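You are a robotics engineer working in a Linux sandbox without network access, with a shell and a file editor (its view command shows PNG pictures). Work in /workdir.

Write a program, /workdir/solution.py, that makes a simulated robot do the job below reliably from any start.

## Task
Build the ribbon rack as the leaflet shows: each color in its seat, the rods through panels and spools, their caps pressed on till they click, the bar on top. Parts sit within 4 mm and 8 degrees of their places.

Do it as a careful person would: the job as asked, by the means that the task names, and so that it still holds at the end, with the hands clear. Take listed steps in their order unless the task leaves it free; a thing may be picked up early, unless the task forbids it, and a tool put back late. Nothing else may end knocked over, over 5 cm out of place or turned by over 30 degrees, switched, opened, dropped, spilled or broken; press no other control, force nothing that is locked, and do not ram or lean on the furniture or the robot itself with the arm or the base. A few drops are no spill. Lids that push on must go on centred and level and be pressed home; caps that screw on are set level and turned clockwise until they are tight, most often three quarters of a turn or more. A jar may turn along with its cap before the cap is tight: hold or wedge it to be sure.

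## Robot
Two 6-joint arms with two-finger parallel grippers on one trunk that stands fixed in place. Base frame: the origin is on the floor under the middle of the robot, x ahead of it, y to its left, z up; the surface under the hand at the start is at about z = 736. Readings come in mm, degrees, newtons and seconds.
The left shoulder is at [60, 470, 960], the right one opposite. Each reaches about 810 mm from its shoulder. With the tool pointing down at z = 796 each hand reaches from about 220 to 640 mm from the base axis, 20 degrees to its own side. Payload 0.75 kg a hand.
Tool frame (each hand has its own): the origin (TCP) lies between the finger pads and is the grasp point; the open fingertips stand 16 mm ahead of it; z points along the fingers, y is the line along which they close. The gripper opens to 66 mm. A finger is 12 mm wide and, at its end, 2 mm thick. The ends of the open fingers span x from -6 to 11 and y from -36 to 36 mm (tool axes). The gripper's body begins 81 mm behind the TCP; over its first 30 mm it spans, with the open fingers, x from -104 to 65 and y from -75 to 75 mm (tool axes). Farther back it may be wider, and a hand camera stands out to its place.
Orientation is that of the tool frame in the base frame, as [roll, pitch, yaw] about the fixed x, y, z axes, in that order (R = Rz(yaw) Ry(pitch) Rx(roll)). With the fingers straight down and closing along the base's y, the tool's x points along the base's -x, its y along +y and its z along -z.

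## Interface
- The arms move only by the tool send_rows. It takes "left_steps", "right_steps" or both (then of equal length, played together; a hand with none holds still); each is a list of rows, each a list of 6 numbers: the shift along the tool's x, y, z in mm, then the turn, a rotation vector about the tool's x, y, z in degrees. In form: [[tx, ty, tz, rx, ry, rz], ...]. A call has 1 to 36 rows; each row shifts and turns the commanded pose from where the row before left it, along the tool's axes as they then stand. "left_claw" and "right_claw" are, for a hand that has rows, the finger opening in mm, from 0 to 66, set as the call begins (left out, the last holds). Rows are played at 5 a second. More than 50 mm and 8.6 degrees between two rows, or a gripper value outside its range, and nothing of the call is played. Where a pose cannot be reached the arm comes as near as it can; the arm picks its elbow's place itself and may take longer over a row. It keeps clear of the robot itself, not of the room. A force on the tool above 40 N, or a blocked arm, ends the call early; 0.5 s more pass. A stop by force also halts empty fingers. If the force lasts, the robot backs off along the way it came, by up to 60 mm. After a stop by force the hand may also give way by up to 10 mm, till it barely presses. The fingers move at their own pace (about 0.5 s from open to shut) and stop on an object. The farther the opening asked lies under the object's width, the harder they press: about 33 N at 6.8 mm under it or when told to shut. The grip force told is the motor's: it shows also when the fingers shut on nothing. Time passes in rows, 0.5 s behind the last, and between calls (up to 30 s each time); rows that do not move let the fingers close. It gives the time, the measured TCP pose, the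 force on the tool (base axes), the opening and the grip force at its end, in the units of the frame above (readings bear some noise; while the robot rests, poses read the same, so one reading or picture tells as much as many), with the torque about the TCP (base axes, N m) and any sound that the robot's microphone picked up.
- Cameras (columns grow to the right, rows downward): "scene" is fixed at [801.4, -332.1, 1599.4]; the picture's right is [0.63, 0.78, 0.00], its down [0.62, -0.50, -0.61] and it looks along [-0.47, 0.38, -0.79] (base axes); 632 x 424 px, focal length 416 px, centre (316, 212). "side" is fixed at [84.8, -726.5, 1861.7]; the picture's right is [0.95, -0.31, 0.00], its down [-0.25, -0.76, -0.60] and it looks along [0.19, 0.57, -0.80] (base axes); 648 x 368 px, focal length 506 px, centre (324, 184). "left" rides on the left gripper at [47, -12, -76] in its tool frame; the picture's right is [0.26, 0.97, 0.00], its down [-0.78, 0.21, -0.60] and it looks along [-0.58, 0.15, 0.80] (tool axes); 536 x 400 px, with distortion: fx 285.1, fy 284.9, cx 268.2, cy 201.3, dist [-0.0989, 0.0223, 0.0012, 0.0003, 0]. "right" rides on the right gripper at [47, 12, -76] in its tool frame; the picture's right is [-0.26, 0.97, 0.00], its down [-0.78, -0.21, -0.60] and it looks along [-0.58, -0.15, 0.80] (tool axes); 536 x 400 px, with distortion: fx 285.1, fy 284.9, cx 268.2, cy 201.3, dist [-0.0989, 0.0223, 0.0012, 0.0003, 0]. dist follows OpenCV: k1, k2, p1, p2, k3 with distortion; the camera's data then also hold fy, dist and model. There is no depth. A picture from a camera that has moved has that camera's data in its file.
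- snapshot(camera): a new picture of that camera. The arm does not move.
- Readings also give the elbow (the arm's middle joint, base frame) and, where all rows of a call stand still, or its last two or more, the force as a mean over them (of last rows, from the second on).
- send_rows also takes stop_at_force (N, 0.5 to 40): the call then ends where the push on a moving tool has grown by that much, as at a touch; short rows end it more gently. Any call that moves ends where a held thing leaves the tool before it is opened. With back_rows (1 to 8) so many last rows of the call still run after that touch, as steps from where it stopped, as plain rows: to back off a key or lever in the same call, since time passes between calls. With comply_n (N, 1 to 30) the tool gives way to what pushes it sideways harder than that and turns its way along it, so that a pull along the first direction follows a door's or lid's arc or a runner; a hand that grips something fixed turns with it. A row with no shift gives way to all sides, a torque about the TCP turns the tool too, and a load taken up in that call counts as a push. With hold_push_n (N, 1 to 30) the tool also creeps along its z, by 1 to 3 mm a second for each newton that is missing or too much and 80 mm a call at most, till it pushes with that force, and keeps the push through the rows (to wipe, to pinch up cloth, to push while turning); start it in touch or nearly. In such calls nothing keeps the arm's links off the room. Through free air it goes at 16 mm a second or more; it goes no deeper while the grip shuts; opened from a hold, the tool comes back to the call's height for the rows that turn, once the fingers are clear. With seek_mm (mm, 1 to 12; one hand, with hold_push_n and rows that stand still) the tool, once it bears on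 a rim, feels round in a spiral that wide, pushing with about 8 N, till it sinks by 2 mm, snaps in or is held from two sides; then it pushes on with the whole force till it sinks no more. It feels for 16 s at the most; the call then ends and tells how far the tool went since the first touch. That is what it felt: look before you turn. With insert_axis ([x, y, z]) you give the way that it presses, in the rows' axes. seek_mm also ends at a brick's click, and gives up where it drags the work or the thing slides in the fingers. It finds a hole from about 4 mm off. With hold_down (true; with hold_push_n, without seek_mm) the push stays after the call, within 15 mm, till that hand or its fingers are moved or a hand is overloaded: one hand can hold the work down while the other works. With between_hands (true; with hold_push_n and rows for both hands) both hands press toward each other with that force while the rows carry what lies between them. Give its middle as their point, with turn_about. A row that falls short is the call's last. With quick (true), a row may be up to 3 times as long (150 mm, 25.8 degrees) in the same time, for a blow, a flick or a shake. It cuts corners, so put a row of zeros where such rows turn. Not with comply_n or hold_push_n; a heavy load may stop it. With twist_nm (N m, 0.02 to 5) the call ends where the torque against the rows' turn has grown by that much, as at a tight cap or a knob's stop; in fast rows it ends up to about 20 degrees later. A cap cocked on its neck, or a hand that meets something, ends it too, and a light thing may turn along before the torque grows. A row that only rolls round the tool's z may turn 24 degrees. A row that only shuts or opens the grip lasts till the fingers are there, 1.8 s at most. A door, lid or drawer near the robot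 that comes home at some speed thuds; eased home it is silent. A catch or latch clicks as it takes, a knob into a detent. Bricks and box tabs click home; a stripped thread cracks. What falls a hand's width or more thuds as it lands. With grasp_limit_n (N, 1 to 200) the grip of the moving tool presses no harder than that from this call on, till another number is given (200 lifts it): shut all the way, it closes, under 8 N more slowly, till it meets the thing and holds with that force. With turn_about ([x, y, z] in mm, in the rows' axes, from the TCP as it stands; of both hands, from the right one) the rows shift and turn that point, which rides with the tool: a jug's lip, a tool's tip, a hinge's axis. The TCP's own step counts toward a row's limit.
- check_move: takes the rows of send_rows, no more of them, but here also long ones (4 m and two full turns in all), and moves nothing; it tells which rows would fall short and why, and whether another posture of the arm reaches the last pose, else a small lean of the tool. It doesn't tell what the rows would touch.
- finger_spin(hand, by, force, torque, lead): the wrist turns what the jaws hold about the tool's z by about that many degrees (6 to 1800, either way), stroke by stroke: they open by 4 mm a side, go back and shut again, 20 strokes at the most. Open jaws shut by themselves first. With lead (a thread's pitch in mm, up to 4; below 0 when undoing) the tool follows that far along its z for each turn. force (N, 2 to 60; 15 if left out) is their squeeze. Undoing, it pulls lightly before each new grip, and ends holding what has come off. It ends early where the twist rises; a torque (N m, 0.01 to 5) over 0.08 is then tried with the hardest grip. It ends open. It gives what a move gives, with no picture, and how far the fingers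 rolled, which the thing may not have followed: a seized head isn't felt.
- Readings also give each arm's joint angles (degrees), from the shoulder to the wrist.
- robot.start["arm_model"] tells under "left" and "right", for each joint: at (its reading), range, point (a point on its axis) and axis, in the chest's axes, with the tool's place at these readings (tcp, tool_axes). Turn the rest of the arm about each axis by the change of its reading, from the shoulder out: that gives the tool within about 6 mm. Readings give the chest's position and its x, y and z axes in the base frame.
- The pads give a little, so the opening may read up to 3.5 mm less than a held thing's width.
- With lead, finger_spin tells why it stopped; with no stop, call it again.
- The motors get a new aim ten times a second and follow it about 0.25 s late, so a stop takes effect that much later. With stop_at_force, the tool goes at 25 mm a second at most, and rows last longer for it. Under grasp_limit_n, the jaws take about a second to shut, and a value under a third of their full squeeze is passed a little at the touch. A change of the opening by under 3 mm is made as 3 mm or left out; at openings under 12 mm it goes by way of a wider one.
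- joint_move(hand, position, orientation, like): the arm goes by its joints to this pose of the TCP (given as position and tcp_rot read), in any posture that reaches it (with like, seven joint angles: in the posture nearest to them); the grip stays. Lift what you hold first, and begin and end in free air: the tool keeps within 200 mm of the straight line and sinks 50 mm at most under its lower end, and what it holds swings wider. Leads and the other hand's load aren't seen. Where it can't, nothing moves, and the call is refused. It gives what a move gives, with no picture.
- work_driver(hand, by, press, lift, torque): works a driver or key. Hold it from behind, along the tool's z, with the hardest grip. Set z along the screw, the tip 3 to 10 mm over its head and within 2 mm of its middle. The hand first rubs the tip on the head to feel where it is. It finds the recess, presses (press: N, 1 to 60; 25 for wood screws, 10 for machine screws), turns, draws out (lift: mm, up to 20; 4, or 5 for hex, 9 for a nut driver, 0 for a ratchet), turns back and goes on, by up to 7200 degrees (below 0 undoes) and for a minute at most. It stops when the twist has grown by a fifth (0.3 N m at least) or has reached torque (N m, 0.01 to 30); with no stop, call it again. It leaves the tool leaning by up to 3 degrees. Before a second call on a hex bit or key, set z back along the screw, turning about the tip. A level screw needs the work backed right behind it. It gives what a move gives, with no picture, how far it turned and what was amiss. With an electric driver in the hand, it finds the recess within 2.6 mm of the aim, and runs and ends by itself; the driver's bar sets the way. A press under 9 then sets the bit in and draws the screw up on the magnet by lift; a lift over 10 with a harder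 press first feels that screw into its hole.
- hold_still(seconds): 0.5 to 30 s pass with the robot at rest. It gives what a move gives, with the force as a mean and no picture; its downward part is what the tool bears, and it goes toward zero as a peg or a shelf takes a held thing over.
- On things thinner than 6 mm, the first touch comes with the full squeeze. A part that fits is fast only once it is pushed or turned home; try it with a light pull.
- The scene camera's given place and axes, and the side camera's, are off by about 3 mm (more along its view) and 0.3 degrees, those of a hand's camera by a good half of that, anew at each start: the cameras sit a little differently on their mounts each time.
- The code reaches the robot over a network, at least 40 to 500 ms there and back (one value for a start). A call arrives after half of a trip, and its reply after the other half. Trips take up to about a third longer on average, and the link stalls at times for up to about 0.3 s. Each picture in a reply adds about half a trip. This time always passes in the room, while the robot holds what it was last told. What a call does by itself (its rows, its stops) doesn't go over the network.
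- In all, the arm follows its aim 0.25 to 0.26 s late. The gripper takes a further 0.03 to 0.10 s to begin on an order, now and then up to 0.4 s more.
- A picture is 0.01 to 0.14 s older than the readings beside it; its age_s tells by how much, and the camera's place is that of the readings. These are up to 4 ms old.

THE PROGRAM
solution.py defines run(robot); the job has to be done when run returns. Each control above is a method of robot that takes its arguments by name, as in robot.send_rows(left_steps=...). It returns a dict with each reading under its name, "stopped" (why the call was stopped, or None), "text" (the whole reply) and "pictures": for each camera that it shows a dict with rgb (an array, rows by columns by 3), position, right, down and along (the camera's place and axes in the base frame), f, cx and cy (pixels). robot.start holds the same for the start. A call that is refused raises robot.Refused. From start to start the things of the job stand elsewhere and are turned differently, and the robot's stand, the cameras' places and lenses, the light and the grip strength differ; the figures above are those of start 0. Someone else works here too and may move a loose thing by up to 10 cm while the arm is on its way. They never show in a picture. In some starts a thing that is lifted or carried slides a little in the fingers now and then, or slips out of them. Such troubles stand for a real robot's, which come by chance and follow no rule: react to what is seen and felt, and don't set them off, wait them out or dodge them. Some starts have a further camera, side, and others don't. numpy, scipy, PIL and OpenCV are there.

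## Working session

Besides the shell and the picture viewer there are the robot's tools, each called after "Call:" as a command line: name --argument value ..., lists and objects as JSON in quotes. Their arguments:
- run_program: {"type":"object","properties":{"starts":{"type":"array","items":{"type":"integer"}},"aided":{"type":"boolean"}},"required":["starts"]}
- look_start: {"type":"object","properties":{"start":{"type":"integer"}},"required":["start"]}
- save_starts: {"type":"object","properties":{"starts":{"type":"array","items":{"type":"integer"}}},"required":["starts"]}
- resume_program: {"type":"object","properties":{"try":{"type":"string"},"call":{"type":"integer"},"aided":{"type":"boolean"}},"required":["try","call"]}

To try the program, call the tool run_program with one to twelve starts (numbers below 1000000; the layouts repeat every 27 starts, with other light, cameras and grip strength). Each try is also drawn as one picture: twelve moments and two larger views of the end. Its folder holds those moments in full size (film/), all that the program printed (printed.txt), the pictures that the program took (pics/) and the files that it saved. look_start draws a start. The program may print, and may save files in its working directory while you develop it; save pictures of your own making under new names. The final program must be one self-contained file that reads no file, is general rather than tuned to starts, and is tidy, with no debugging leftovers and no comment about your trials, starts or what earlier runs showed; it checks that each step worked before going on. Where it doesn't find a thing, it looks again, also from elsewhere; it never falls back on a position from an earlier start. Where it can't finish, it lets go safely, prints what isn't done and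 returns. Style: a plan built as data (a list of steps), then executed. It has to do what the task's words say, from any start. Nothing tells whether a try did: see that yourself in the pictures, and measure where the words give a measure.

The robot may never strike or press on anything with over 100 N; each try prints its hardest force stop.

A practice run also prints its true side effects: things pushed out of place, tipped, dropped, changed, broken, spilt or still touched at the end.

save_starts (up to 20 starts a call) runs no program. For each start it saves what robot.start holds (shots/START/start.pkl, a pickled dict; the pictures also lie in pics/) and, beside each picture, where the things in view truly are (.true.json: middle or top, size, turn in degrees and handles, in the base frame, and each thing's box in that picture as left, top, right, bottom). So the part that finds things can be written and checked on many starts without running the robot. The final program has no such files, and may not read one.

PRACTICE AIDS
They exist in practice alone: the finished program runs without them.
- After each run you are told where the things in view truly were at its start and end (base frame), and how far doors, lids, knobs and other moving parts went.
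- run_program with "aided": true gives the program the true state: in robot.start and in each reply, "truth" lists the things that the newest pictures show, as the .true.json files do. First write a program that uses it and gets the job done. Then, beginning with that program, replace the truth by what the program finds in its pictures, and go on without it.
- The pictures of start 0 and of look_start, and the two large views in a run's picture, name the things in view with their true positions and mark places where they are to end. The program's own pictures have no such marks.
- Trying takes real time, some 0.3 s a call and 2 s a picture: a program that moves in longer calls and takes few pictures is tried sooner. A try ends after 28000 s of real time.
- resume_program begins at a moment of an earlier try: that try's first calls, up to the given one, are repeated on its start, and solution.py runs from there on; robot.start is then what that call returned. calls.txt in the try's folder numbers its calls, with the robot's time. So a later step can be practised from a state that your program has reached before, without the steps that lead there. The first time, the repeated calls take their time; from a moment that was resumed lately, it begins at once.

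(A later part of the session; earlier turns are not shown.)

Call:
run_program --starts '[51,52,53,55,56,57,58,59,60,61,62,63]' --aided true

```text
start 51: the program ran to its end; ended at 900 s after 501 calls; force stops 0; side effects: none; picture: runs/034_start51/film.png
truly, at the start (base frame, mm): oak rack base middle [487.0, 132.0, 763.0], turned -93.0 degrees; red ribbon spool middle [275.0, 236.0, 776.0], turned -179.0 degrees; orange ribbon spool middle [377.0, -48.0, 776.0], turned -166.0 degrees; yellow ribbon spool middle [273.0, 340.0, 776.0], turned -179.0 degrees; green ribbon spool middle [353.0, 53.0, 776.0], turned -166.0 degrees; blue ribbon spool middle [402.0, -149.0, 776.0], turned -166.0 degrees; purple ribbon spool middle [276.0, 184.0, 776.0], turned -179.0 degrees; pink ribbon spool middle [390.0, -99.0, 776.0], turned -166.0 degrees; teal ribbon spool middle [272.0, 392.0, 776.0], turned -179.0 degrees; brown ribbon spool middle [365.0, 2.0, 776.0], turned -166.0 degrees; black ribbon spool middle [274.0, 288.0, 776.0], turned -179.0 degrees; white end panel middle [493.0, -46.0, 799.0], turned -60.0 degrees; white end panel middle [518.0, -89.0, 799.0], turned -60.0 degrees; wooden rod middle [564.0, 407.0, 767.0], turned -154.0 degrees; wooden rod middle [610.0, 430.0, 767.0], turned -154.0 degrees; oak tie bar middle [371.0, 385.0, 756.0], turned 86.0 degrees
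truly, at the end (base frame, mm): oak rack base middle [487.0, 132.0, 763.0], turned -93.0 degrees; red ribbon spool middle [454.0, 185.0, 788.0], turned -3.0 degrees; orange ribbon spool middle [451.0, 159.0, 788.0], turned 177.0 degrees; yellow ribbon spool middle [451.0, 133.0, 788.0], turned 177.0 degrees; green ribbon spool middle [450.0, 108.0, 788.0], turned -3.0 degrees; blue ribbon spool middle [448.0, 81.0, 789.0], turned -3.0 degrees; purple ribbon spool middle [526.0, 182.0, 788.0], turned -3.0 degrees; pink ribbon spool middle [523.0, 156.0, 788.0], turned 177.0 degrees; teal ribbon spool middle [523.0, 129.0, 789.0], turned 177.0 degrees; brown ribbon spool middle [522.0, 104.0, 788.0], turned 178.0 degrees; black ribbon spool middle [521.0, 78.0, 789.0], turned 177.0 degrees; white end panel middle [490.0, 207.0, 799.0], turned 88.0 degrees; white end panel middle [484.0, 56.0, 799.0], turned -93.0 degrees; wooden rod middle [451.0, 136.0, 788.0], turned 177.0 degrees; wooden rod middle [523.0, 133.0, 788.0], turned 178.0 degrees; oak tie bar middle [486.0, 132.0, 836.0], turned 88.0 degrees

start 52: the program ran to its end; ended at 1038 s after 515 calls; force stops 0; side effects: none; picture: runs/034_start52/film.png
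truly, at the start (base frame, mm): oak rack base middle [440.0, 20.0, 755.0], turned -99.0 degrees; red ribbon spool middle [358.0, 224.0, 768.0], turned -175.0 degrees; orange ribbon spool middle [322.0, -252.0, 768.0], turned 179.0 degrees; yellow ribbon spool middle [350.0, 328.0, 768.0], turned -175.0 degrees; green ribbon spool middle [323.0, -148.0, 768.0], turned 179.0 degrees; blue ribbon spool middle [321.0, -356.0, 768.0], turned 179.0 degrees; purple ribbon spool middle [363.0, 172.0, 768.0], turned -175.0 degrees; pink ribbon spool middle [321.0, -304.0, 768.0], turned 179.0 degrees; teal ribbon spool middle [346.0, 380.0, 768.0], turned -175.0 degrees; brown ribbon spool middle [323.0, -200.0, 768.0], turned 179.0 degrees; black ribbon spool middle [354.0, 276.0, 768.0], turned -175.0 degrees; white end panel middle [455.0, -152.0, 791.0], turned -80.0 degrees; white end panel middle [464.0, -202.0, 791.0], turned -80.0 degrees; wooden rod middle [492.0, 299.0, 759.0], turned -166.0 degrees; wooden rod middle [543.0, 312.0, 759.0], turned -166.0 degrees; oak tie bar middle [612.0, -73.0, 748.0], turned 102.0 degrees
truly, at the end (base frame, mm): oak rack base middle [440.0, 20.0, 755.0], turned -99.0 degrees; red ribbon spool middle [413.0, 77.0, 780.0], turned -9.0 degrees; orange ribbon spool middle [408.0, 52.0, 781.0], turned -9.0 degrees; yellow ribbon spool middle [405.0, 26.0, 780.0], turned -9.0 degrees; green ribbon spool middle [401.0, 0.0, 780.0], turned -9.0 degrees; blue ribbon spool middle [396.0, -26.0, 781.0], turned -9.0 degrees; purple ribbon spool middle [484.0, 67.0, 781.0], turned -9.0 degrees; pink ribbon spool middle [480.0, 41.0, 781.0], turned -9.0 degrees; teal ribbon spool middle [475.0, 14.0, 781.0], turned -9.0 degrees;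 brown ribbon spool middle [472.0, -12.0, 781.0], turned -9.0 degrees; black ribbon spool middle [467.0, -37.0, 781.0], turned -9.0 degrees; white end panel middle [452.0, 94.0, 791.0], turned -99.0 degrees; white end panel middle [429.0, -55.0, 791.0], turned -99.0 degrees; wooden rod middle [406.0, 29.0, 780.0], turned 171.0 degrees; wooden rod middle [477.0, 18.0, 780.0], turned 171.0 degrees; oak tie bar middle [441.0, 20.0, 828.0], turned 81.0 degrees

start 53: the program ran to its end; ended at 1003 s after 528 calls; force stops 0; side effects: none; picture: runs/034_start53/film.png
truly, at the start (base frame, mm): oak rack base middle [485.0, -38.0, 755.0], turned -80.0 degrees; red ribbon spool middle [281.0, 136.0, 768.0], turned 177.0 degrees; orange ribbon spool middle [308.0, -124.0, 768.0], turned 174.0 degrees; yellow ribbon spool middle [286.0, 240.0, 768.0], turned 177.0 degrees; green ribbon spool middle [318.0, -21.0, 768.0], turned 174.0 degrees; blue ribbon spool middle [297.0, -228.0, 768.0], turned 174.0 degrees; purple ribbon spool middle [279.0, 84.0, 768.0], turned 177.0 degrees; pink ribbon spool middle [302.0, -176.0, 768.0], turned 174.0 degrees; teal ribbon spool middle [288.0, 292.0, 768.0], turned 177.0 degrees; brown ribbon spool middle [313.0, -72.0, 768.0], turned 174.0 degrees; black ribbon spool middle [284.0, 188.0, 768.0], turned 177.0 degrees; white end panel middle [498.0, -202.0, 791.0], turned -75.0 degrees; white end panel middle [511.0, -250.0, 791.0], turned -75.0 degrees; wooden rod middle [477.0, 235.0, 759.0], turned -155.0 degrees; wooden rod middle [524.0, 257.0, 759.0], turned -155.0 degrees; oak tie bar middle [588.0, -18.0, 748.0], turned -88.0 degrees
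truly, at the end (base frame, mm): oak rack base middle [485.0, -38.0, 755.0], turned -80.0 degrees; red ribbon spool middle [441.0, 7.0, 780.0], turned 10.0 degrees; orange ribbon spool middle [445.0, -19.0, 781.0], turned 10.0 degrees; yellow ribbon spool middle [450.0, -45.0, 780.0], turned 10.0 degrees; green ribbon spool middle [455.0, -71.0, 780.0], turned 10.0 degrees; blue ribbon spool middle [458.0, -97.0, 780.0], turned 10.0 degrees; purple ribbon spool middle [512.0, 20.0, 781.0], turned 10.0 degrees; pink ribbon spool middle [516.0, -6.0, 781.0], turned 11.0 degrees; teal ribbon spool middle [520.0, -33.0, 780.0], turned 10.0 degrees; brown ribbon spool middle [525.0, -58.0, 780.0], turned 10.0 degrees; black ribbon spool middle [530.0, -83.0, 781.0], turned 10.0 degrees; white end panel middle [472.0, 36.0, 791.0], turned -80.0 degrees; white end panel middle [497.0, -112.0, 791.0], turned -80.0 degrees; wooden rod middle [447.0, -39.0, 780.0], turned -170.0 degrees; wooden rod middle [519.0, -28.0, 780.0], turned -171.0 degrees; oak tie bar middle [484.0, -39.0, 828.0], turned -80.0 degrees
Trouble with the second panel: the second panel has slid in the fingers

start 55: the program ran to its end; ended at 970 s after 524 calls; force stops 0; side effects: none; picture: runs/034_start55/film.png
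truly, at the start (base frame, mm): oak rack base middle [467.0, 47.0, 762.0], turned -80.0 degrees; red ribbon spool middle [292.0, 117.0, 775.0], turned -161.0 degrees; orange ribbon spool middle [396.0, -223.0, 775.0], turned 177.0 degrees; yellow ribbon spool middle [257.0, 216.0, 775.0], turned -161.0 degrees; green ribbon spool middle [402.0, -119.0, 775.0], turned 177.0 degrees; blue ribbon spool middle [390.0, -326.0, 775.0], turned 177.0 degrees; purple ribbon spool middle [309.0, 68.0, 775.0], turned -161.0 degrees; pink ribbon spool middle [393.0, -275.0, 775.0], turned 177.0 degrees; teal ribbon spool middle [240.0, 265.0, 775.0], turned -161.0 degrees; brown ribbon spool middle [399.0, -171.0, 775.0], turned 177.0 degrees; black ribbon spool middle [275.0, 167.0, 775.0], turned -161.0 degrees; white end panel middle [539.0, -122.0, 798.0], turned -58.0 degrees; white end panel middle [565.0, -164.0, 798.0], turned -58.0 degrees; wooden rod middle [393.0, 336.0, 766.0], turned -158.0 degrees; wooden rod middle [441.0, 355.0, 766.0], turned -158.0 degrees; oak tie bar middle [587.0, 130.0, 755.0], turned -95.0 degrees
truly, at the end (base frame, mm): oak rack base middle [467.0, 47.0, 762.0], turned -80.0 degrees; red ribbon spool middle [423.0, 93.0, 787.0], turned -170.0 degrees; orange ribbon spool middle [428.0, 67.0, 787.0], turned 10.0 degrees; yellow ribbon spool middle [431.0, 41.0, 787.0], turned 10.0 degrees; green ribbon spool middle [437.0, 15.0, 787.0], turned 10.0 degrees; blue ribbon spool middle [441.0, -11.0, 787.0], turned 10.0 degrees; purple ribbon spool middle [494.0, 105.0, 787.0], turned 10.0 degrees; pink ribbon spool middle [498.0, 79.0, 787.0], turned 10.0 degrees; teal ribbon spool middle [503.0, 53.0, 787.0], turned -170.0 degrees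; brown ribbon spool middle [508.0, 28.0, 787.0], turned 10.0 degrees; black ribbon spool middle [511.0, 2.0, 787.0], turned 10.0 degrees; white end panel middle [455.0, 121.0, 798.0], turned 100.0 degrees; white end panel middle [480.0, -27.0, 798.0], turned -80.0 degrees; oak tie bar middle [468.0, 48.0, 835.0], turned -80.0 degrees; teal rod cap middle [517.0, -37.0, 786.0], turned 10.0 degrees; teal rod cap middle [447.0, -49.0, 786.0], turned 10.0 degrees

start 56: the program ran to its end; ended at 999 s after 546 calls; force stops 0; side effects: none; picture: runs/034_start56/film.png
truly, at the start (base frame, mm): oak rack base middle [459.0, 80.0, 746.0], turned -85.0 degrees; red ribbon spool middle [295.0, 200.0, 759.0], turned -170.0 degrees; orange ribbon spool middle [330.0, -147.0, 759.0], turned 172.0 degrees; yellow ribbon spool middle [276.0, 303.0, 759.0], turned -170.0 degrees; green ribbon spool middle [344.0, -44.0, 759.0], turned 172.0 degrees; blue ribbon spool middle [316.0, -250.0, 759.0], turned 172.0 degrees; purple ribbon spool middle [304.0, 149.0, 759.0], turned -170.0 degrees; pink ribbon spool middle [323.0, -199.0, 759.0], turned 172.0 degrees; teal ribbon spool middle [267.0, 354.0, 759.0], turned -170.0 degrees; brown ribbon spool middle [337.0, -95.0, 759.0], turned 172.0 degrees; black ribbon spool middle [285.0, 252.0, 759.0], turned -170.0 degrees; white end panel middle [478.0, -84.0, 782.0], turned -92.0 degrees; white end panel middle [476.0, -134.0, 782.0], turned -92.0 degrees; wooden rod middle [447.0, 352.0, 750.0], turned -170.0 degrees; wooden rod middle [498.0, 361.0, 750.0], turned -170.0 degrees; oak tie bar middle [585.0, 33.0, 739.0], turned -102.0 degrees
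truly, at the end (base frame, mm): oak rack base middle [460.0, 80.0, 746.0], turned -85.0 degrees; red ribbon spool middle [419.0, 129.0, 772.0], turned -175.0 degrees; orange ribbon spool middle [421.0, 103.0, 772.0], turned -175.0 degrees; yellow ribbon spool middle [425.0, 77.0, 771.0], turned 5.0 degrees; green ribbon spool middle [425.0, 51.0, 772.0], turned -175.0 degrees; blue ribbon spool middle [428.0, 24.0, 772.0], turned 5.0 degrees; purple ribbon spool middle [492.0, 135.0, 772.0], turned 5.0 degrees; pink ribbon spool middle [494.0, 110.0, 771.0], turned 5.0 degrees; teal ribbon spool middle [495.0, 83.0, 771.0], turned -175.0 degrees; brown ribbon spool middle [498.0, 56.0, 771.0], turned -175.0 degrees; black ribbon spool middle [501.0, 30.0, 771.0], turned 5.0 degrees; white end panel middle [454.0, 155.0, 782.0], turned -85.0 degrees; white end panel middle [467.0, 4.0, 782.0], turned -85.0 degrees; wooden rod middle [425.0, 80.0, 771.0], turned -175.0 degrees; wooden rod middle [496.0, 87.0, 771.0], turned -175.0 degrees; oak tie bar middle [460.0, 80.0, 819.0], turned -85.0 degrees

start 57: the program ran to its end; ended at 859 s after 465 calls; force stops 0; side effects: none; picture: runs/034_start57/film.png
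truly, at the start (base frame, mm): oak rack base middle [381.0, 440.0, 751.0], turned -81.0 degrees; red ribbon spool middle [256.0, 329.0, 764.0], turned -169.0 degrees; orange ribbon spool middle [327.0, 46.0, 764.0], turned 176.0 degrees; yellow ribbon spool middle [236.0, 431.0, 764.0], turned -169.0 degrees; green ribbon spool middle [334.0, 149.0, 764.0], turned 176.0 degrees; blue ribbon spool middle [320.0, -58.0, 764.0], turned 176.0 degrees; purple ribbon spool middle [266.0, 278.0, 764.0], turned -169.0 degrees; pink ribbon spool middle [323.0, -6.0, 764.0], turned 176.0 degrees; teal ribbon spool middle [226.0, 482.0, 764.0], turned -169.0 degrees; brown ribbon spool middle [330.0, 97.0, 764.0], turned 176.0 degrees; black ribbon spool middle [246.0, 380.0, 764.0], turned -169.0 degrees; white end panel middle [534.0, 63.0, 787.0], turned -107.0 degrees; white end panel middle [520.0, 15.0, 787.0], turned -107.0 degrees; wooden rod middle [489.0, 472.0, 755.0], turned -176.0 degrees; wooden rod middle [541.0, 476.0, 755.0], turned -176.0 degrees; oak tie bar middle [498.0, 232.0, 744.0], turned -85.0 degrees
truly, at the end (base frame, mm): oak rack base middle [377.0, 273.0, 751.0], turned -110.0 degrees; red ribbon spool middle [360.0, 336.0, 776.0], turned -20.0 degrees; orange ribbon spool middle [352.0, 310.0, 776.0], turned -20.0 degrees; yellow ribbon spool middle [342.0, 285.0, 776.0], turned -20.0 degrees; green ribbon spool middle [335.0, 261.0, 776.0], turned -20.0 degrees; blue ribbon spool middle [326.0, 235.0, 776.0], turned -20.0 degrees; purple ribbon spool middle [429.0, 310.0, 776.0], turned -20.0 degrees; pink ribbon spool middle [420.0, 286.0, 777.0], turned 160.0 degrees; teal ribbon spool middle [410.0, 262.0, 777.0], turned -20.0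 degrees; brown ribbon spool middle [402.0, 236.0, 776.0], turned -20.0 degrees; black ribbon spool middle [394.0, 212.0, 776.0], turned -20.0 degrees; white end panel middle [352.0, 202.0, 787.0], turned -109.0 degrees; white end panel middle [402.0, 344.0, 787.0], turned 71.0 degrees; wooden rod middle [345.0, 288.0, 775.0], turned 160.0 degrees; wooden rod middle [413.0, 264.0, 775.0], turned 160.0 degrees; oak tie bar middle [377.0, 273.0, 824.0], turned -109.0 degrees

start 58: the program ran to its end; ended at 897 s after 504 calls; force stops 0; side effects: none; picture: runs/034_start58/film.png
truly, at the start (base frame, mm): oak rack base middle [459.0, 25.0, 747.0], turned 117.0 degrees; red ribbon spool middle [289.0, 170.0, 760.0], turned -175.0 degrees; orange ribbon spool middle [339.0, -245.0, 760.0], turned -168.0 degrees; yellow ribbon spool middle [280.0, 273.0, 760.0], turned -175.0 degrees; green ribbon spool middle [318.0, -143.0, 760.0], turned -168.0 degrees; blue ribbon spool middle [361.0, -346.0, 760.0], turned -168.0 degrees; purple ribbon spool middle [293.0, 118.0, 760.0], turned -175.0 degrees; pink ribbon spool middle [350.0, -295.0, 760.0], turned -168.0 degrees; teal ribbon spool middle [276.0, 325.0, 760.0], turned -175.0 degrees; brown ribbon spool middle [328.0, -194.0, 760.0], turned -168.0 degrees; black ribbon spool middle [285.0, 222.0, 760.0], turned -175.0 degrees; white end panel middle [543.0, -212.0, 783.0], turned -112.0 degrees; white end panel middle [524.0, -258.0, 783.0], turned -112.0 degrees; wooden rod middle [426.0, 287.0, 751.0], turned -171.0 degrees; wooden rod middle [477.0, 295.0, 751.0], turned -171.0 degrees; oak tie bar middle [593.0, 72.0, 740.0], turned -80.0 degrees
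truly, at the end (base frame, mm): oak rack base middle [460.0, 24.0, 747.0], turned 117.0 degrees; red ribbon spool middle [404.0, 55.0, 772.0], turned -153.0 degrees; orange ribbon spool middle [416.0, 31.0, 772.0], turned 27.0 degrees; yellow ribbon spool middle [427.0, 7.0, 772.0], turned 27.0 degrees; green ribbon spool middle [440.0, -15.0, 772.0], turned 27.0 degrees; blue ribbon spool middle [451.0, -40.0, 772.0], turned 27.0 degrees; purple ribbon spool middle [469.0, 87.0, 772.0], turned -153.0 degrees; pink ribbon spool middle [480.0, 64.0, 772.0], turned -153.0 degrees; teal ribbon spool middle [492.0, 41.0, 772.0], turned 27.0 degrees; brown ribbon spool middle [503.0, 16.0, 772.0], turned 27.0 degrees; black ribbon spool middle [515.0, -6.0, 772.0], turned 27.0 degrees; white end panel middle [426.0, 91.0, 783.0], turned -63.0 degrees; white end panel middle [495.0, -44.0, 783.0], turned -63.0 degrees; wooden rod middle [427.0, 11.0, 771.0], turned -154.0 degrees; wooden rod middle [491.0, 44.0, 771.0], turned -154.0 degrees; oak tie bar middle [460.0, 24.0, 820.0], turned -63.0 degrees

start 59: the program ran to its end; ended at 893 s after 512 calls; force stops 0; side effects: none; picture: runs/034_start59/film.png
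truly, at the start (base frame, mm): oak rack base middle [462.0, 98.0, 750.0], turned -76.0 degrees; red ribbon spool middle [318.0, 116.0, 763.0], turned -170.0 degrees; orange ribbon spool middle [335.0, -140.0, 763.0], turned -169.0 degrees; yellow ribbon spool middle [300.0, 219.0, 763.0], turned -170.0 degrees; green ribbon spool middle [315.0, -38.0, 763.0], turned -169.0 degrees; blue ribbon spool middle [355.0, -242.0, 763.0], turned -169.0 degrees; purple ribbon spool middle [328.0, 65.0, 763.0], turned -170.0 degrees; pink ribbon spool middle [345.0, -191.0, 763.0], turned -169.0 degrees; teal ribbon spool middle [291.0, 270.0, 763.0], turned -170.0 degrees; brown ribbon spool middle [325.0, -89.0, 763.0], turned -169.0 degrees; black ribbon spool middle [309.0, 167.0, 763.0], turned -170.0 degrees; white end panel middle [491.0, -119.0, 786.0], turned -59.0 degrees; white end panel middle [517.0, -163.0, 786.0], turned -59.0 degrees; wooden rod middle [522.0, 369.0, 754.0], turned -163.0 degrees; wooden rod middle [572.0, 384.0, 754.0], turned -163.0 degrees; oak tie bar middle [589.0, 151.0, 743.0], turned -79.0 degrees
truly, at the end (base frame, mm): oak rack base middle [462.0, 99.0, 750.0], turned -76.0 degrees; red ribbon spool middle [413.0, 142.0, 775.0], turned -166.0 degrees; orange ribbon spool middle [421.0, 115.0, 775.0], turned -166.0 degrees; yellow ribbon spool middle [428.0, 91.0, 775.0], turned 14.0 degrees; green ribbon spool middle [434.0, 65.0, 775.0], turned -166.0 degrees; blue ribbon spool middle [440.0, 40.0, 775.0], turned 15.0 degrees; purple ribbon spool middle [484.0, 159.0, 775.0], turned -166.0 degrees; pink ribbon spool middle [490.0, 134.0, 775.0], turned 14.0 degrees; teal ribbon spool middle [498.0, 108.0, 775.0], turned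 14.0 degrees; brown ribbon spool middle [503.0, 83.0, 775.0], turned -166.0 degrees; black ribbon spool middle [511.0, 57.0, 775.0], turned 14.0 degrees; white end panel middle [444.0, 172.0, 786.0], turned -76.0 degrees; white end panel middle [481.0, 26.0, 786.0], turned -76.0 degrees; wooden rod middle [427.0, 94.0, 774.0], turned -166.0 degrees; wooden rod middle [496.0, 112.0, 774.0], turned -165.0 degrees; oak tie bar middle [462.0, 99.0, 823.0], turned -76.0 degrees
Trouble with the first panel: the first panel has slid in the fingers

start 60: the program ran to its end; ended at 823 s after 473 calls; force stops 0; side effects: none; picture: runs/034_start60/film.png
truly, at the start (base frame, mm): oak rack base middle [468.0, 133.0, 754.0], turned -72.0 degrees; red ribbon spool middle [407.0, 343.0, 767.0], turned -180.0 degrees; orange ribbon spool middle [345.0, -43.0, 767.0], turned -170.0 degrees; yellow ribbon spool middle [407.0, 447.0, 767.0], turned -180.0 degrees; green ribbon spool middle [327.0, 59.0, 767.0], turned -170.0 degrees; blue ribbon spool middle [363.0, -146.0, 767.0], turned -170.0 degrees; purple ribbon spool middle [408.0, 291.0, 767.0], turned -180.0 degrees; pink ribbon spool middle [354.0, -95.0, 767.0], turned -170.0 degrees; teal ribbon spool middle [406.0, 499.0, 767.0], turned -180.0 degrees; brown ribbon spool middle [336.0, 8.0, 767.0], turned -170.0 degrees; black ribbon spool middle [407.0, 395.0, 767.0], turned -180.0 degrees; white end panel middle [565.0, -45.0, 791.0], turned -78.0 degrees; white end panel middle [576.0, -93.0, 791.0], turned -78.0 degrees; wooden rod middle [494.0, 402.0, 758.0], turned -165.0 degrees; wooden rod middle [545.0, 415.0, 758.0], turned -165.0 degrees; oak tie bar middle [596.0,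 215.0, 747.0], turned -82.0 degrees
truly, at the end (base frame, mm): oak rack base middle [468.0, 133.0, 754.0], turned -72.0 degrees; red ribbon spool middle [417.0, 172.0, 780.0], turned -162.0 degrees; orange ribbon spool middle [426.0, 147.0, 780.0], turned -162.0 degrees; yellow ribbon spool middle [434.0, 123.0, 780.0], turned -162.0 degrees; green ribbon spool middle [443.0, 97.0, 780.0], turned 18.0 degrees; blue ribbon spool middle [451.0, 72.0, 779.0], turned 18.0 degrees; purple ribbon spool middle [486.0, 194.0, 780.0], turned -162.0 degrees; pink ribbon spool middle [494.0, 169.0, 779.0], turned -162.0 degrees; teal ribbon spool middle [504.0, 144.0, 779.0], turned 18.0 degrees; brown ribbon spool middle [511.0, 120.0, 780.0], turned 18.0 degrees; black ribbon spool middle [518.0, 95.0, 780.0], turned 18.0 degrees; white end panel middle [445.0, 204.0, 791.0], turned 108.0 degrees; white end panel middle [492.0, 62.0, 791.0], turned -72.0 degrees; wooden rod middle [434.0, 125.0, 779.0], turned -162.0 degrees; wooden rod middle [502.0, 147.0, 779.0], turned -162.0 degrees; oak tie bar middle [468.0, 133.0, 827.0], turned -72.0 degrees

start 61: the program ran to its end; ended at 924 s after 486 calls; force stops 0; side effects: none; picture: runs/034_start61/film.png
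truly, at the start (base frame, mm): oak rack base middle [439.0, 207.0, 760.0], turned -86.0 degrees; red ribbon spool middle [318.0, 385.0, 773.0], turned -165.0 degrees; orange ribbon spool middle [330.0, -52.0, 773.0], turned -165.0 degrees; yellow ribbon spool middle [291.0, 486.0, 773.0], turned -165.0 degrees; green ribbon spool middle [303.0, 48.0, 773.0], turned -165.0 degrees; blue ribbon spool middle [356.0, -153.0, 773.0], turned -165.0 degrees; purple ribbon spool middle [331.0, 335.0, 773.0], turned -165.0 degrees; pink ribbon spool middle [343.0, -103.0, 773.0], turned -165.0 degrees; teal ribbon spool middle [278.0, 536.0, 773.0], turned -165.0 degrees; brown ribbon spool middle [316.0, -2.0, 773.0], turned -165.0 degrees; black ribbon spool middle [305.0, 436.0, 773.0], turned -165.0 degrees; white end panel middle [499.0, -4.0, 797.0], turned -87.0 degrees; white end panel middle [502.0, -54.0, 797.0], turned -87.0 degrees; wooden rod middle [493.0, 465.0, 764.0], turned -162.0 degrees; wooden rod middle [543.0, 481.0, 764.0], turned -162.0 degrees; oak tie bar middle [619.0, 178.0, 753.0], turned -67.0 degrees
truly, at the end (base frame, mm): oak rack base middle [439.0, 207.0, 760.0], turned -86.0 degrees; red ribbon spool middle [398.0, 256.0, 786.0], turned 4.0 degrees; orange ribbon spool middle [400.0, 230.0, 786.0], turned -177.0 degrees; yellow ribbon spool middle [402.0, 204.0, 786.0], turned 4.0 degrees; green ribbon spool middle [406.0, 178.0, 786.0], turned -176.0 degrees; blue ribbon spool middle [407.0, 151.0, 786.0], turned 4.0 degrees; purple ribbon spool middle [470.0, 261.0, 786.0], turned -176.0 degrees; pink ribbon spool middle [472.0, 235.0, 786.0], turned -176.0 degrees; teal ribbon spool middle [475.0, 209.0, 786.0], turned -176.0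 degrees; brown ribbon spool middle [477.0, 184.0, 786.0], turned 4.0 degrees; black ribbon spool middle [479.0, 157.0, 786.0], turned 4.0 degrees; white end panel middle [433.0, 281.0, 797.0], turned 94.0 degrees; white end panel middle [444.0, 131.0, 797.0], turned -86.0 degrees; wooden rod middle [402.0, 209.0, 785.0], turned -176.0 degrees; wooden rod middle [475.0, 213.0, 785.0], turned -176.0 degrees; oak tie bar middle [439.0, 206.0, 833.0], turned -86.0 degrees

start 62: the program ran to its end; ended at 1077 s after 540 calls; force stops 0; side effects: none; picture: runs/034_start62/film.png
truly, at the start (base frame, mm): oak rack base middle [428.0, 153.0, 749.0], turned -81.0 degrees; red ribbon spool middle [284.0, 170.0, 762.0], turned -180.0 degrees; orange ribbon spool middle [308.0, -207.0, 762.0], turned -171.0 degrees; yellow ribbon spool middle [283.0, 274.0, 762.0], turned -180.0 degrees; green ribbon spool middle [291.0, -104.0, 762.0], turned -171.0 degrees; blue ribbon spool middle [325.0, -309.0, 762.0], turned -171.0 degrees; purple ribbon spool middle [284.0, 118.0, 762.0], turned -180.0 degrees; pink ribbon spool middle [317.0, -258.0, 762.0], turned -171.0 degrees; teal ribbon spool middle [283.0, 326.0, 762.0], turned -180.0 degrees; brown ribbon spool middle [300.0, -155.0, 762.0], turned -171.0 degrees; black ribbon spool middle [283.0, 222.0, 762.0], turned -180.0 degrees; white end panel middle [452.0, -77.0, 785.0], turned -80.0 degrees; white end panel middle [461.0, -127.0, 785.0], turned -80.0 degrees; wooden rod middle [517.0, 337.0, 753.0], turned -174.0 degrees; wooden rod middle [568.0, 342.0, 753.0], turned -174.0 degrees; oak tie bar middle [590.0, -48.0, 742.0], turned 97.0 degrees
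truly, at the end (base frame, mm): oak rack base middle [428.0, 153.0, 749.0], turned -81.0 degrees; red ribbon spool middle [384.0, 198.0, 775.0], turned 9.0 degrees; orange ribbon spool middle [387.0, 173.0, 774.0], turned -171.0 degrees; yellow ribbon spool middle [392.0, 147.0, 775.0], turned 9.0 degrees; green ribbon spool middle [397.0, 121.0, 775.0], turned 9.0 degrees; blue ribbon spool middle [400.0, 95.0, 774.0], turned 9.0 degrees; purple ribbon spool middle [455.0, 210.0, 775.0], turned 9.0 degrees; pink ribbon spool middle [460.0, 185.0, 774.0], turned 9.0 degrees; teal ribbon spool middle [464.0, 159.0, 774.0], turned 9.0 degrees; brown ribbon spool middle [468.0, 133.0, 774.0], turned 9.0 degrees; black ribbon spool middle [472.0, 107.0, 775.0], turned -171.0 degrees; white end panel middle [416.0, 227.0, 785.0], turned -81.0 degrees; white end panel middle [441.0, 78.0, 785.0], turned -81.0 degrees; wooden rod middle [393.0, 150.0, 774.0], turned -171.0 degrees; wooden rod middle [464.0, 162.0, 774.0], turned -171.0 degrees; oak tie bar middle [429.0, 153.0, 822.0], turned 100.0 degrees

start 63: the program ran to its end; ended at 1172 s after 598 calls; force stops 0; side effects: rack cradle l tipped; rack cradle l on the floor; picture: runs/034_start63/film.png
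truly, at the start (base frame, mm): oak rack base middle [464.0, 89.0, 760.0], turned -80.0 degrees; red ribbon spool middle [285.0, 232.0, 773.0], turned -176.0 degrees; orange ribbon spool middle [386.0, -181.0, 773.0], turned -168.0 degrees; yellow ribbon spool middle [277.0, 336.0, 773.0], turned -176.0 degrees; green ribbon spool middle [365.0, -79.0, 773.0], turned -168.0 degrees; blue ribbon spool middle [406.0, -282.0, 773.0], turned -168.0 degrees; purple ribbon spool middle [289.0, 180.0, 773.0], turned -176.0 degrees; pink ribbon spool middle [396.0, -232.0, 773.0], turned -168.0 degrees; teal ribbon spool middle [273.0, 388.0, 773.0], turned -176.0 degrees; brown ribbon spool middle [375.0, -130.0, 773.0], turned -168.0 degrees; black ribbon spool middle [281.0, 284.0, 773.0], turned -176.0 degrees; white end panel middle [502.0, -165.0, 796.0], turned -47.0 degrees; white end panel middle [537.0, -201.0, 796.0], turned -47.0 degrees; wooden rod middle [458.0, 353.0, 764.0], turned 152.0 degrees; wooden rod middle [504.0, 329.0, 764.0], turned 152.0 degrees; oak tie bar middle [613.0, 45.0, 753.0], turned 94.0 degrees
truly, at the end (base frame, mm): oak rack base middle [314.0, 189.0, 760.0], turned -104.0 degrees; red ribbon spool middle [295.0, 249.0, 788.0], turned -117.0 degrees; orange ribbon spool middle [292.0, 224.0, 791.0], turned -36.0 degrees; yellow ribbon spool middle [291.0, 202.0, 800.0], turned -173.0 degrees; green ribbon spool middle [287.0, 180.0, 800.0], turned -173.0 degrees; blue ribbon spool middle [287.0, 157.0, 801.0], turned -68.0 degrees; purple ribbon spool middle [365.0, 232.0, 788.0], turned -149.0 degrees; pink ribbon spool middle [362.0, 208.0, 791.0], turned -142.0 degrees; teal ribbon spool middle [361.0, 186.0, 800.0],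 turned 178.0 degrees; brown ribbon spool middle [360.0, 163.0, 799.0], turned 178.0 degrees; black ribbon spool middle [357.0, 142.0, 802.0], turned 180.0 degrees; white end panel middle [333.0, 265.0, 796.0], turned -103.0 degrees; white end panel middle [321.0, 134.0, 817.0], turned -100.0 degrees; wooden rod middle [363.0, 205.0, 794.0], turned -168.0 degrees; wooden rod middle [291.0, 208.0, 796.0], turned -178.0 degrees; oak tie bar middle [613.0, 45.0, 753.0], turned 94.0 degrees
Trouble with the second panel: the second panel has slid in the fingers
Trouble with the first cap: a move was cut short: stopped in row 5 (right hand): the arm was blocked (hand on something outside); the commanded pose is now the measured one
Trouble with the first cap: the first cap has slid in the fingers
Trouble with the first cap: something holds the right hand up
Trouble with the first cap: something holds the right hand up
Trouble with the first cap: something holds the right hand up
Trouble with the first cap: a move was cut short: stopped in row 12 (right hand): the held thing left the tool; the commanded pose is now the measured one
Trouble with the first cap: something holds the left hand up
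step 15 <run_path>.Trouble: the first cap is not in its place after 8 attempts
```

```bash
cd /workdir/dev; awk '/STEP 15/{p=1} p' ../runs/034_start63/log.txt | cut -c1-200 | head -64
```

```text
[421] STEP 15 press_on ['first cap'] real 1312 t 776.00
[421] choice 3.66 right base [92.6 36.  41.4] lean 26.00
[422]   mv l [ 299.   440.6 1059.6] dq [-14.26 -47.37   6.21 -48.15  39.25  95.57] short [ 0.03  0.13 -0.15  0.12 -0.03  0.17] F [3.2, -0.7, 1.6] w 66.00
[423]   mv r [ 592.2 -310.8  830.8] dq [   0.77   82.06  -71.56   24.33    0.91 -135.51] short [-0.   -0.02  0.02 -0.48 -0.13  0.29] F [2.3, -0.2, 1.9] w 65.80
[424]    pursue stand [0.95 0.95] 0.98 [ 0.14  0.46  1.82  0.41 -0.16 -0.06]
[424]    pursue first cap [0.85 0.85] 1.00 [ 0.01  0.04 -0.05  0.    0.    0.01]
[425]   mv r [ 581.9 -295.6  793.2] dq [ 1.66  0.22  6.57  0.14 -7.29 -1.21] short [ 0.06  0.05 -0.01 -0.   -0.1   0.09] F [0.6, -0.6, 3.1] w 30.80
[426]    pursue stand [0.91 0.91] 0.80 [-0.08 -0.03  0.1   0.08 -0.05  0.02]
[427]   mv r [ 578.1 -288.6  775.9] dq [ 0.8   0.76  1.8   0.34 -2.72 -0.39] short [ 0.03 -0.16  0.21  0.05 -0.11  0.01] F [1.8, 0.5, 1.7] w 30.80
[427]   align [0.61 0.14 0.33] [0.61 0.14 0.33]
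[428] grasp first cap 21.00 27.60
[429]   mv r [ 578.4 -288.1  821.3] dq [ 0.   -4.1  -0.8  -0.25  4.45  2.07] short [-0.05 -0.43  0.89  0.04 -0.64 -0.23] F [0.5, -0.4, -4.2] w 21.00
[430]    pursue first cap [0.66 0.66 2.  ] 0.94 [-0.22  0.35  0.28  0.   -0.24  0.54]
[430]    pursue stand [0.95 0.95] 0.70 [ 0.28  0.1  -0.32  0.02 -0.13 -0.06]
[430] in hand [-0.22  0.34  0.28  0.   -0.24  0.54]
[431]   mv l [486.  218.5 845.9] dq [ 10.6   53.04 -16.77  44.08 -39.28 -95.42] short [-0.28  0.08  0.15  0.19  0.12 -0.32] F [2.3, 0.1, 2.7] w 66.00
[432]    pursue base [0.68 0.68] 0.81 [ 0.34  0.55  0.4  -0.04 -0.08  0.3 ]
[432]    pursue first rod [0.97 0.97] 0.45 [-0.06 -0.05 -0.05 -0.01 -0.01  0.01]
[433]   mv l [486.2 197.8 809.3] dq [ 2.48  5.35 -1.43  3.13 -4.   -1.78] short [ 0.05 -0.06 -0.04  0.13 -0.01 -0.38] F [-5.2, 2.8, 2.0] w 40.00
[434]    pursue base [0.79 0.79] 0.57 [ 0.59 -0.17 -0.51 -0.01  0.03 -0.02]
[435]   mv l [485.7 187.5 794.3] dq [ 1.27  2.48 -1.2   1.36 -1.54 -0.97] short [ 0.01 -0.02 -0.09  0.16 -0.03 -0.17] F [-6.8, 2.5, 2.4] w 40.00
[435]   align [1.13 0.56 0.38] [ 1.13 -0.56  0.38]
[436] grasp first rod 20.50 27.80
[437]   mv r [519.3 -37.6 810.5] dq [ 27.75  -7.51  18.79  -0.75 -47.42  47.11] short [-0.31  0.03 -0.15 -0.13  0.33  0.21] F [0.5, 1.3, 3.3] w 21.00
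[438]    pursue first cap [0.73 0.73 2.  ] 0.93 [ 0.1  -0.04  0.13  0.   -0.45  0.72]
[438]    pursue base [0.79 0.79] 0.30 [ 0.51 -1.07 -1.11 -0.16  0.01  0.6 ]
[439]   mv r [519.  -20.7 797.6] dq [ 1.49  3.73 -4.45 -0.54  0.13  2.5 ] short [ 0.24  0.08 -0.24  0.17  0.16  0.1 ] F [-7.4, -7.2, 1.8] w 21.00
[440]    pursue first cap [0.72 0.72 2.  ] 0.94 [ 0.18 -0.07  0.08 -0.   -0.01 -0.  ]
[440]    pursue base [0.84 0.84] 0.32 [-0.14  0.2  -0.09 -0.25  0.06 -0.27]
[441]   mv r [515.8 -14.  798.7] dq [ 0.74  0.79 -1.59 -0.48  0.61  1.54] short [ 0.08  0.31 -0.47  0.11  0.21 -0.16] F [-8.0, -6.5, 2.0] w 21.00
[441]   align [1.59 0.02 0.63] [ 1.59 -0.02  0.63]
[442]   mv r [515.3  -3.6 798.1] dq [ 0.92  1.43 -2.73 -0.98  0.97  1.68] short [ 0.04 -0.06  0.17  0.42 -0.03 -0.52] F [-7.8, -8.5, 2.4] w 21.00
[443]    pursue first cap [0.57 0.57 2.  ] 0.94 [ 0.31 -0.13  0.19  0.    0.31 -0.07]
[443]    pursue base [0.79 0.79] 0.31 [ 0.35  0.56  0.34 -0.06 -0.17 -0.29]
[443]  stage 1 [ 1.76  0.76 -0.33] [0.09 0.28 0.02]
[444] squeeze (0 4) left [-93.41  39.14  50.13] [ 0.13 -0.08  0.16 -0.43 -0.06  0.19] [-8.1, 7.3, 3.4] 20.50
[444] squeeze (0 4) right [98.04 33.32 53.82] [ 0.13 -0.01  0.12  0.12 -0.03 -0.39] [-6.6, -12.0, 1.8] 21.00
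[445] squeeze (4 8) left [-94.52  38.47  49.5 ] [ 0.01  0.08 -0.05  0.24  0.2  -0.31] [5.7, 3.9, -5.6] 20.50
[445] squeeze (4 8) right [96.78 32.43 53.91] [ 0.04 -0.03  0.16 -0.1  -0.1   0.31] [5.2, -5.0, 0.1] 21.00
[446] squeeze (8 12) left [-93.39  38.03  50.43] [ 0.02  0.1  -0.08 -0.35  0.05  0.59] [-2.8, 11.5, 2.7] 20.50
[446] squeeze (8 12) right [97.84 31.66 52.11] [ 0.07 -0.02 -0.15 -0.09 -0.01 -0.59] [6.1, -8.8, 0.7] 21.00
[447] squeeze (12 16) left [-93.6   37.36  49.2 ] [ 0.04 -0.1   0.04 -0.25 -0.21 -0.61] [-11.0, 17.3, 2.7] 20.50
[447] squeeze (12 16) right [96.35 32.94 54.4 ] [ 0.05 -0.01  0.15 -0.3   0.09  0.31] [-1.8, -18.8, 0.2] 21.00
[448] squeeze (16 20) left [-90.75  37.27  50.31] [-0.26 -0.04  0.12 -0.54  0.1   0.59] [-3.4, 16.7, -5.2] 20.50
[448] squeeze (16 20) right [89.65 28.8  54.5 ] [-0.62 -0.02  0.07 -0.59  0.41  0.21] [8.1, -12.2, 0.0] 20.80
[449] squeeze (20 24) left [-90.36  37.11  50.42] [-0.33 -0.02  0.12 -0.46  0.18 -0.21] [0.5, 16.3, -2.1] 20.50
[449] squeeze (20 24) right [89.5  28.53 55.2 ] [-0.64 -0.03  0.32 -0.39 -0.02 -0.19] [8.7, -13.9, -0.9] 20.80
[450] REPLY stopped in row 5 (right hand): the arm was blocked (hand on something outside); the commanded pose is now the measured one {'heard': 'snap'} ['heard: snap', 'stops so far: 1', 'stopped in 
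[450] TROUBLE a move was cut short: stopped in row 5 (right hand): the arm was blocked (hand on something outside); the commanded pose is now the measured one
[452]   mv l [484.3 217.  842.1] dq [-4.06 -7.64  2.78 -3.83  5.64  1.87] short [ 0.02 -0.2  -0.24 -0.22  0.21 -0.13] F [7.3, -2.2, -4.4] w 31.50
[453] choice 1.19 right base [92.6 36.  41.4] lean 26.38
[455]   mv l [487.9 221.3 845.3] dq [-0.41 -0.41  0.15 -0.33 -0.05 -0.62] short [ 0.11 -0.17  0.44 -0.15 -0.08  0.38] F [1.1, -0.2, 2.7] w 66.00
[456]    pursue base [0.67 0.67] 0.80 [-0.4   0.44  0.33 -0.05  0.07 -0.01]
[456]    pursue first rod [0.52 0.96] 0.47 [ 1.35  0.16  0.96 -0.    0.56 -0.21]
[457]   mv l [487.2 197.2 810.5] dq [ 3.1   5.31 -2.15  1.41 -3.5   0.04] short [ 0.1  -0.09  0.06 -0.09 -0.19  0.24] F [-6.8, 2.4, 2.4] w 40.00
[458]    pursue base [0.78 0.78] 0.58 [ 0.43  0.02 -0.45  0.1   0.03 -0.08]
[459]   mv l [487.4 185.7 796.2] dq [ 1.58  2.47 -1.69 -0.69 -1.41  1.14] short [-0.08 -0.01  0.18  0.22 -0.13  0.04] F [-6.7, 2.7, 2.7] w 40.00
[459]   align [0.78 0.06 0.  ] [-0.78 -0.06 -0.  ]
[460] grasp first rod 20.50 27.80
[461]    pursue first cap [0.03 0.53 2.  ] 0.95 [ 8.56 -0.3   0.42 -0.01 -2.93 -0.53]
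[461]    pursue base [0.81 0.81] 0.33 [ 0.07 -2.27 -1.05  0.27 -0.54 -0.23]
[462]   mv r [495.5 -12.9 803.6] dq [-4.13 -5.11 10.24  5.33 -3.2  -8.98] short [-3.08  0.05  0.45 -0.46  0.33 -0.68] F [8.2, 17.2, -5.1] w 21.00
[462] TROUBLE the first cap has slid in the fingers
[464]   mv l [480.1 198.2 850.3] dq [-3.9  -7.62  2.72 -3.51  5.67  1.69] short [ 0.07  0.32 -0.2  -0.12  0.24  0.19] F [7.5, -2.1, -3.2] w 31.50
```

```bash
cd /workdir/dev; cat src/75_body.py
```

```text
HELD_UP = 11.0  # how far short a hand never falls in free air
BASE_WEIGHT = 3.0  # the other parts are too light to matter


class Body:
    """The robot's arms and cameras, and the world that their readings keep up to date."""

    def __init__(self, robot):
        self.robot, self.world, self.clicked = robot, World(), False
        self.cameras = [camera for camera in CAMERAS if camera in robot.start["pictures"]]
        self.bareness = np.zeros(len(TABLE_SPOTS))  # above 0 where nothing unknown stands
        self._read(robot.start)
        self.drives = {hand: Drive(hand, self.world.joints[hand]) for hand in HANDS}
        for camera in self.cameras:
            sight = Sight(camera, Picture(robot.start["pictures"][camera]))
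            if camera in HANDS:
                mount = inverse(self.world.pose(camera)) @ sight.picture.told_pose
                self.world.put(sight.frame, camera, mount, play((1.8, 1.8, 2.6), 0.2))
                sight.fit(self.world, [camera])
            else:
                self.world.put(sight.frame, None, sight.picture.told_pose, play((3, 3, 6), 0.35))

    def _listen(self, reply):
        self.clicked |= any(sound in str(reply.get("heard")) for sound in ("snap", "click"))
        return reply

    def _read(self, reply):
        self.reply = self._listen(reply)
        for hand in HANDS:
            pose = shift(*reply[f"{hand}_position"])
            pose[:3, :3] = Rotation.from_euler("xyz", reply[f"{hand}_tcp_rot"], degrees=True).as_matrix()
            joints = np.delete(reply[f"{hand}_joint angles"], 2) * DEG
            slopes = (adjoint(inverse(pose)) @ joint_twists(hand, joints))[:3]
            joints += np.linalg.pinv(slopes) @ step_between(tool_pose(hand, joints), pose)[:3]
            self.world.read_arm(hand, joints, reply[f"{hand}_gripper_width"])

    def snapshot(self, camera):
        return Sight(camera, Picture(self._listen(self.robot.snapshot(camera=camera))["pictures"][camera]))

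    def send(self, rows, **claws):
        """Plays the rows of one hand or of both."""
        count = max(map(len, rows.values()))
        for first in range(0, count, MOST_ROWS):
            steps = {f"{hand}_steps": (own + [STILL] * (count - len(own)))[first:first + MOST_ROWS]
                     for hand, own in rows.items()}
            try:
                self._read(self.robot.send_rows(**steps, **{f"{hand}_claw": float(claws[hand]) for hand in claws}))
                fault = self.reply["stopped"] or ("out of reach" if "out of reach" in self.reply["text"] else None)
            except self.robot.Refused as refusal:
                fault = refusal
            if fault:
                for hand in rows:
                    self.drives[hand].lose_track(self.world.joints[hand])
                raise Trouble(f"a move was cut short: {fault}")

    def torques(self, hand, readings, force):
        """The joints' torques in N m by which the fingertips exert a force."""
        joints = self.world.true_joints(hand, readings)
        moment = np.cross(apply(tool_pose(hand, joints), 10 * Z), force)
        return joint_twists(hand, joints).T @ np.r_[force, moment] / 1000

    def follow(self, hand, waypoints, pace, claw=None, touching=False):
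        """Moves through joint readings."""
        drive, start = self.drives[hand], self.world.joints[hand]
        path, load = paced(hand, [start, *waypoints], pace), BASE_WEIGHT * Z * ("base" in self.world.things(hand))
        self.send({hand: drive.rows(start, path, [self.torques(hand, joints, load) for joints in (start, *path)])},
                  **({} if claw is None else {hand: claw}))
        began, aimed, ended = (tool_pose(hand, joints)[:3, 3]
                               for joints in (start, waypoints[-1], self.world.joints[hand]))
        if not touching and np.linalg.norm(aimed - ended) > HELD_UP:
            self.send({hand: drive.rows(self.world.joints[hand], [self.world.joints[hand]])})
            raise Trouble(f"something holds the {hand} hand up")
        if not touching or (np.linalg.norm(aimed - began) > 30 and (aimed - ended) @ unit(aimed - began) < 2):
            drive.learn(start, self.world.joints[hand])

    def set_claw(self, hand, opening):
        self.send({hand: [STILL] * 4}, **{hand: opening})

    def regain_track(self, hand):
        """In free air: sets the commanded pose to a known one, from which rows can be reckoned."""
        drive = self.drives[hand]
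        if not drive.exact:
            angles = Rotation.from_matrix(drive.command[:3, :3]).as_euler("xyz", degrees=True)
            with contextlib.suppress(self.robot.Refused):
                self._read(self.robot.joint_move(hand=hand, position=drive.command[:3, 3].tolist(),
                                                 orientation=angles.tolist(), like=self.reply[f"{hand}_joint angles"]))
                drive.exact = True
```

```bash
cd /workdir/runs; python - <<'E'
import glob,re,numpy as np,collections
out=[]
for d in sorted(glob.glob('02[3-9]_*')+glob.glob('03*_*')):
    try: L=open(d+'/log.txt').read()
    except: continue
    for m in re.finditer(r'grasp (\w+) cap (\S+) (\S+)(.*?)(squeeze 0 right|TROUBLE)',L,re.S):
        r=[(int(a),float(b)) for a,b in re.findall(r'squeeze \(\d+ (\d+)\) right \[\s*(\S+)',m[4])]
        l=[float(b) for b in re.findall(r'squeeze \(\d+ \d+\) left \[\s*(\S+)',m[4])]
        if r: out.append((r[-1][0],d[1:3]+':'+d.split('start')[1],float(m[3]),round((r[0][1]-l[0])-(r[-1][1]-l[-1]),1)))
print(collections.Counter(o[0] for o in out))
print([o for o in sorted(out) if o[0]>=24 or o[3]>6])
print(np.percentile([o[2] for o in out],[0,10,50,90,100]), np.percentile([o[3] for o in out],[0,10,50,90,100]))
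print([o for o in sorted(out) if o[2]<28.5])
E
cat /workdir/dev/src/70_drive.py | sed -n 1,84p | grep -n -A14 "def lose_track\|def rows"
```

```text
Counter({16: 90, 20: 12, 12: 6, 24: 1})
[(20, '34:53', 25.1, 8.4), (24, '34:63', 27.6, 11.6)]
[20.7  23.86 32.7  33.32 33.8 ] [ 0.4   1.    1.7   2.94 11.6 ]
[(12, '27:26', 23.9, 0.6), (12, '28:22', 21.4, 1.4), (12, '31:39', 24.0, 1.5), (16, '25:10', 26.7, 1.9), (16, '25:10', 27.3, 1.4), (16, '25:13', 24.6, 2.0), (16, '25:13', 25.4, 2.2), (16, '25:16', 20.9, 2.2), (16, '25:16', 21.8, 2.4), (16, '25:24', 27.2, 2.5), (16, '27:17', 21.5, 1.2), (16, '27:18', 21.7, 1.2), (16, '27:18', 22.3, 1.1), (16, '27:26', 24.5, 0.5), (16, '28:22', 21.5, 2.0), (16, '28:34', 20.8, 1.5), (16, '28:34', 20.9, 1.6), (16, '28:36', 25.5, 1.9), (16, '28:36', 26.0, 1.4), (16, '31:39', 24.2, 2.9), (16, '31:49', 27.9, 1.4), (16, '31:49', 28.0, 1.4), (16, '34:53', 24.7, 2.7), (16, '34:59', 26.4, 3.1), (16, '34:59', 27.6, 1.9), (16, '34:60', 28.0, 3.1), (16, '34:60', 28.0, 3.4), (16, '34:61', 23.7, 2.1), (20, '25:24', 27.2, 4.3), (20, '27:17', 20.7, 1.8), (20, '31:84', 28.3, 3.1), (20, '34:53', 25.1, 8.4), (20, '34:61', 24.1, 4.0), (24, '34:63', 27.6, 11.6)]
28:    def lose_track(self, joints):
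29-        """The robot has set the commanded pose itself, so it can only be guessed."""
30-        self.way, self.aim, self.turned_at = np.zeros(6), joints, joints
31-        self.command, self.exact = self._command_for(joints), False
32-
33:    def rows(self, start, path, torques=0.0):
34-        """Rows along a path of joint readings. The first one only takes up the joints' friction."""
35-        torques = np.broadcast_to(torques, (len(path) + 1, 6))
36-        ahead = path[min(1, len(path) - 1)] - start
37-        self.way = np.where(np.abs(ahead) > LEAST_TURN, 0.75 * np.sign(ahead), 0.4 * np.sign(self.way))
38-        self.aim = self.turned_at = start
39-        rows = self._rows_to(self._command_for(start, torques[0]))
40-        for joints, load in zip(path, torques[1:]):
41-            side = np.sign(joints - self.aim)
42-            way = np.where(np.abs(joints - self.aim) > LEAST_TURN, side, self.way)
43-            self.turned_at = np.where(way == self.way, self.turned_at, self.aim)
44-            self.way, self.aim = way, np.where(way == side, joints, self.aim)
45-            rows += self._rows_to(self._command_for(self.aim, load))
46-        return rows
47-
```

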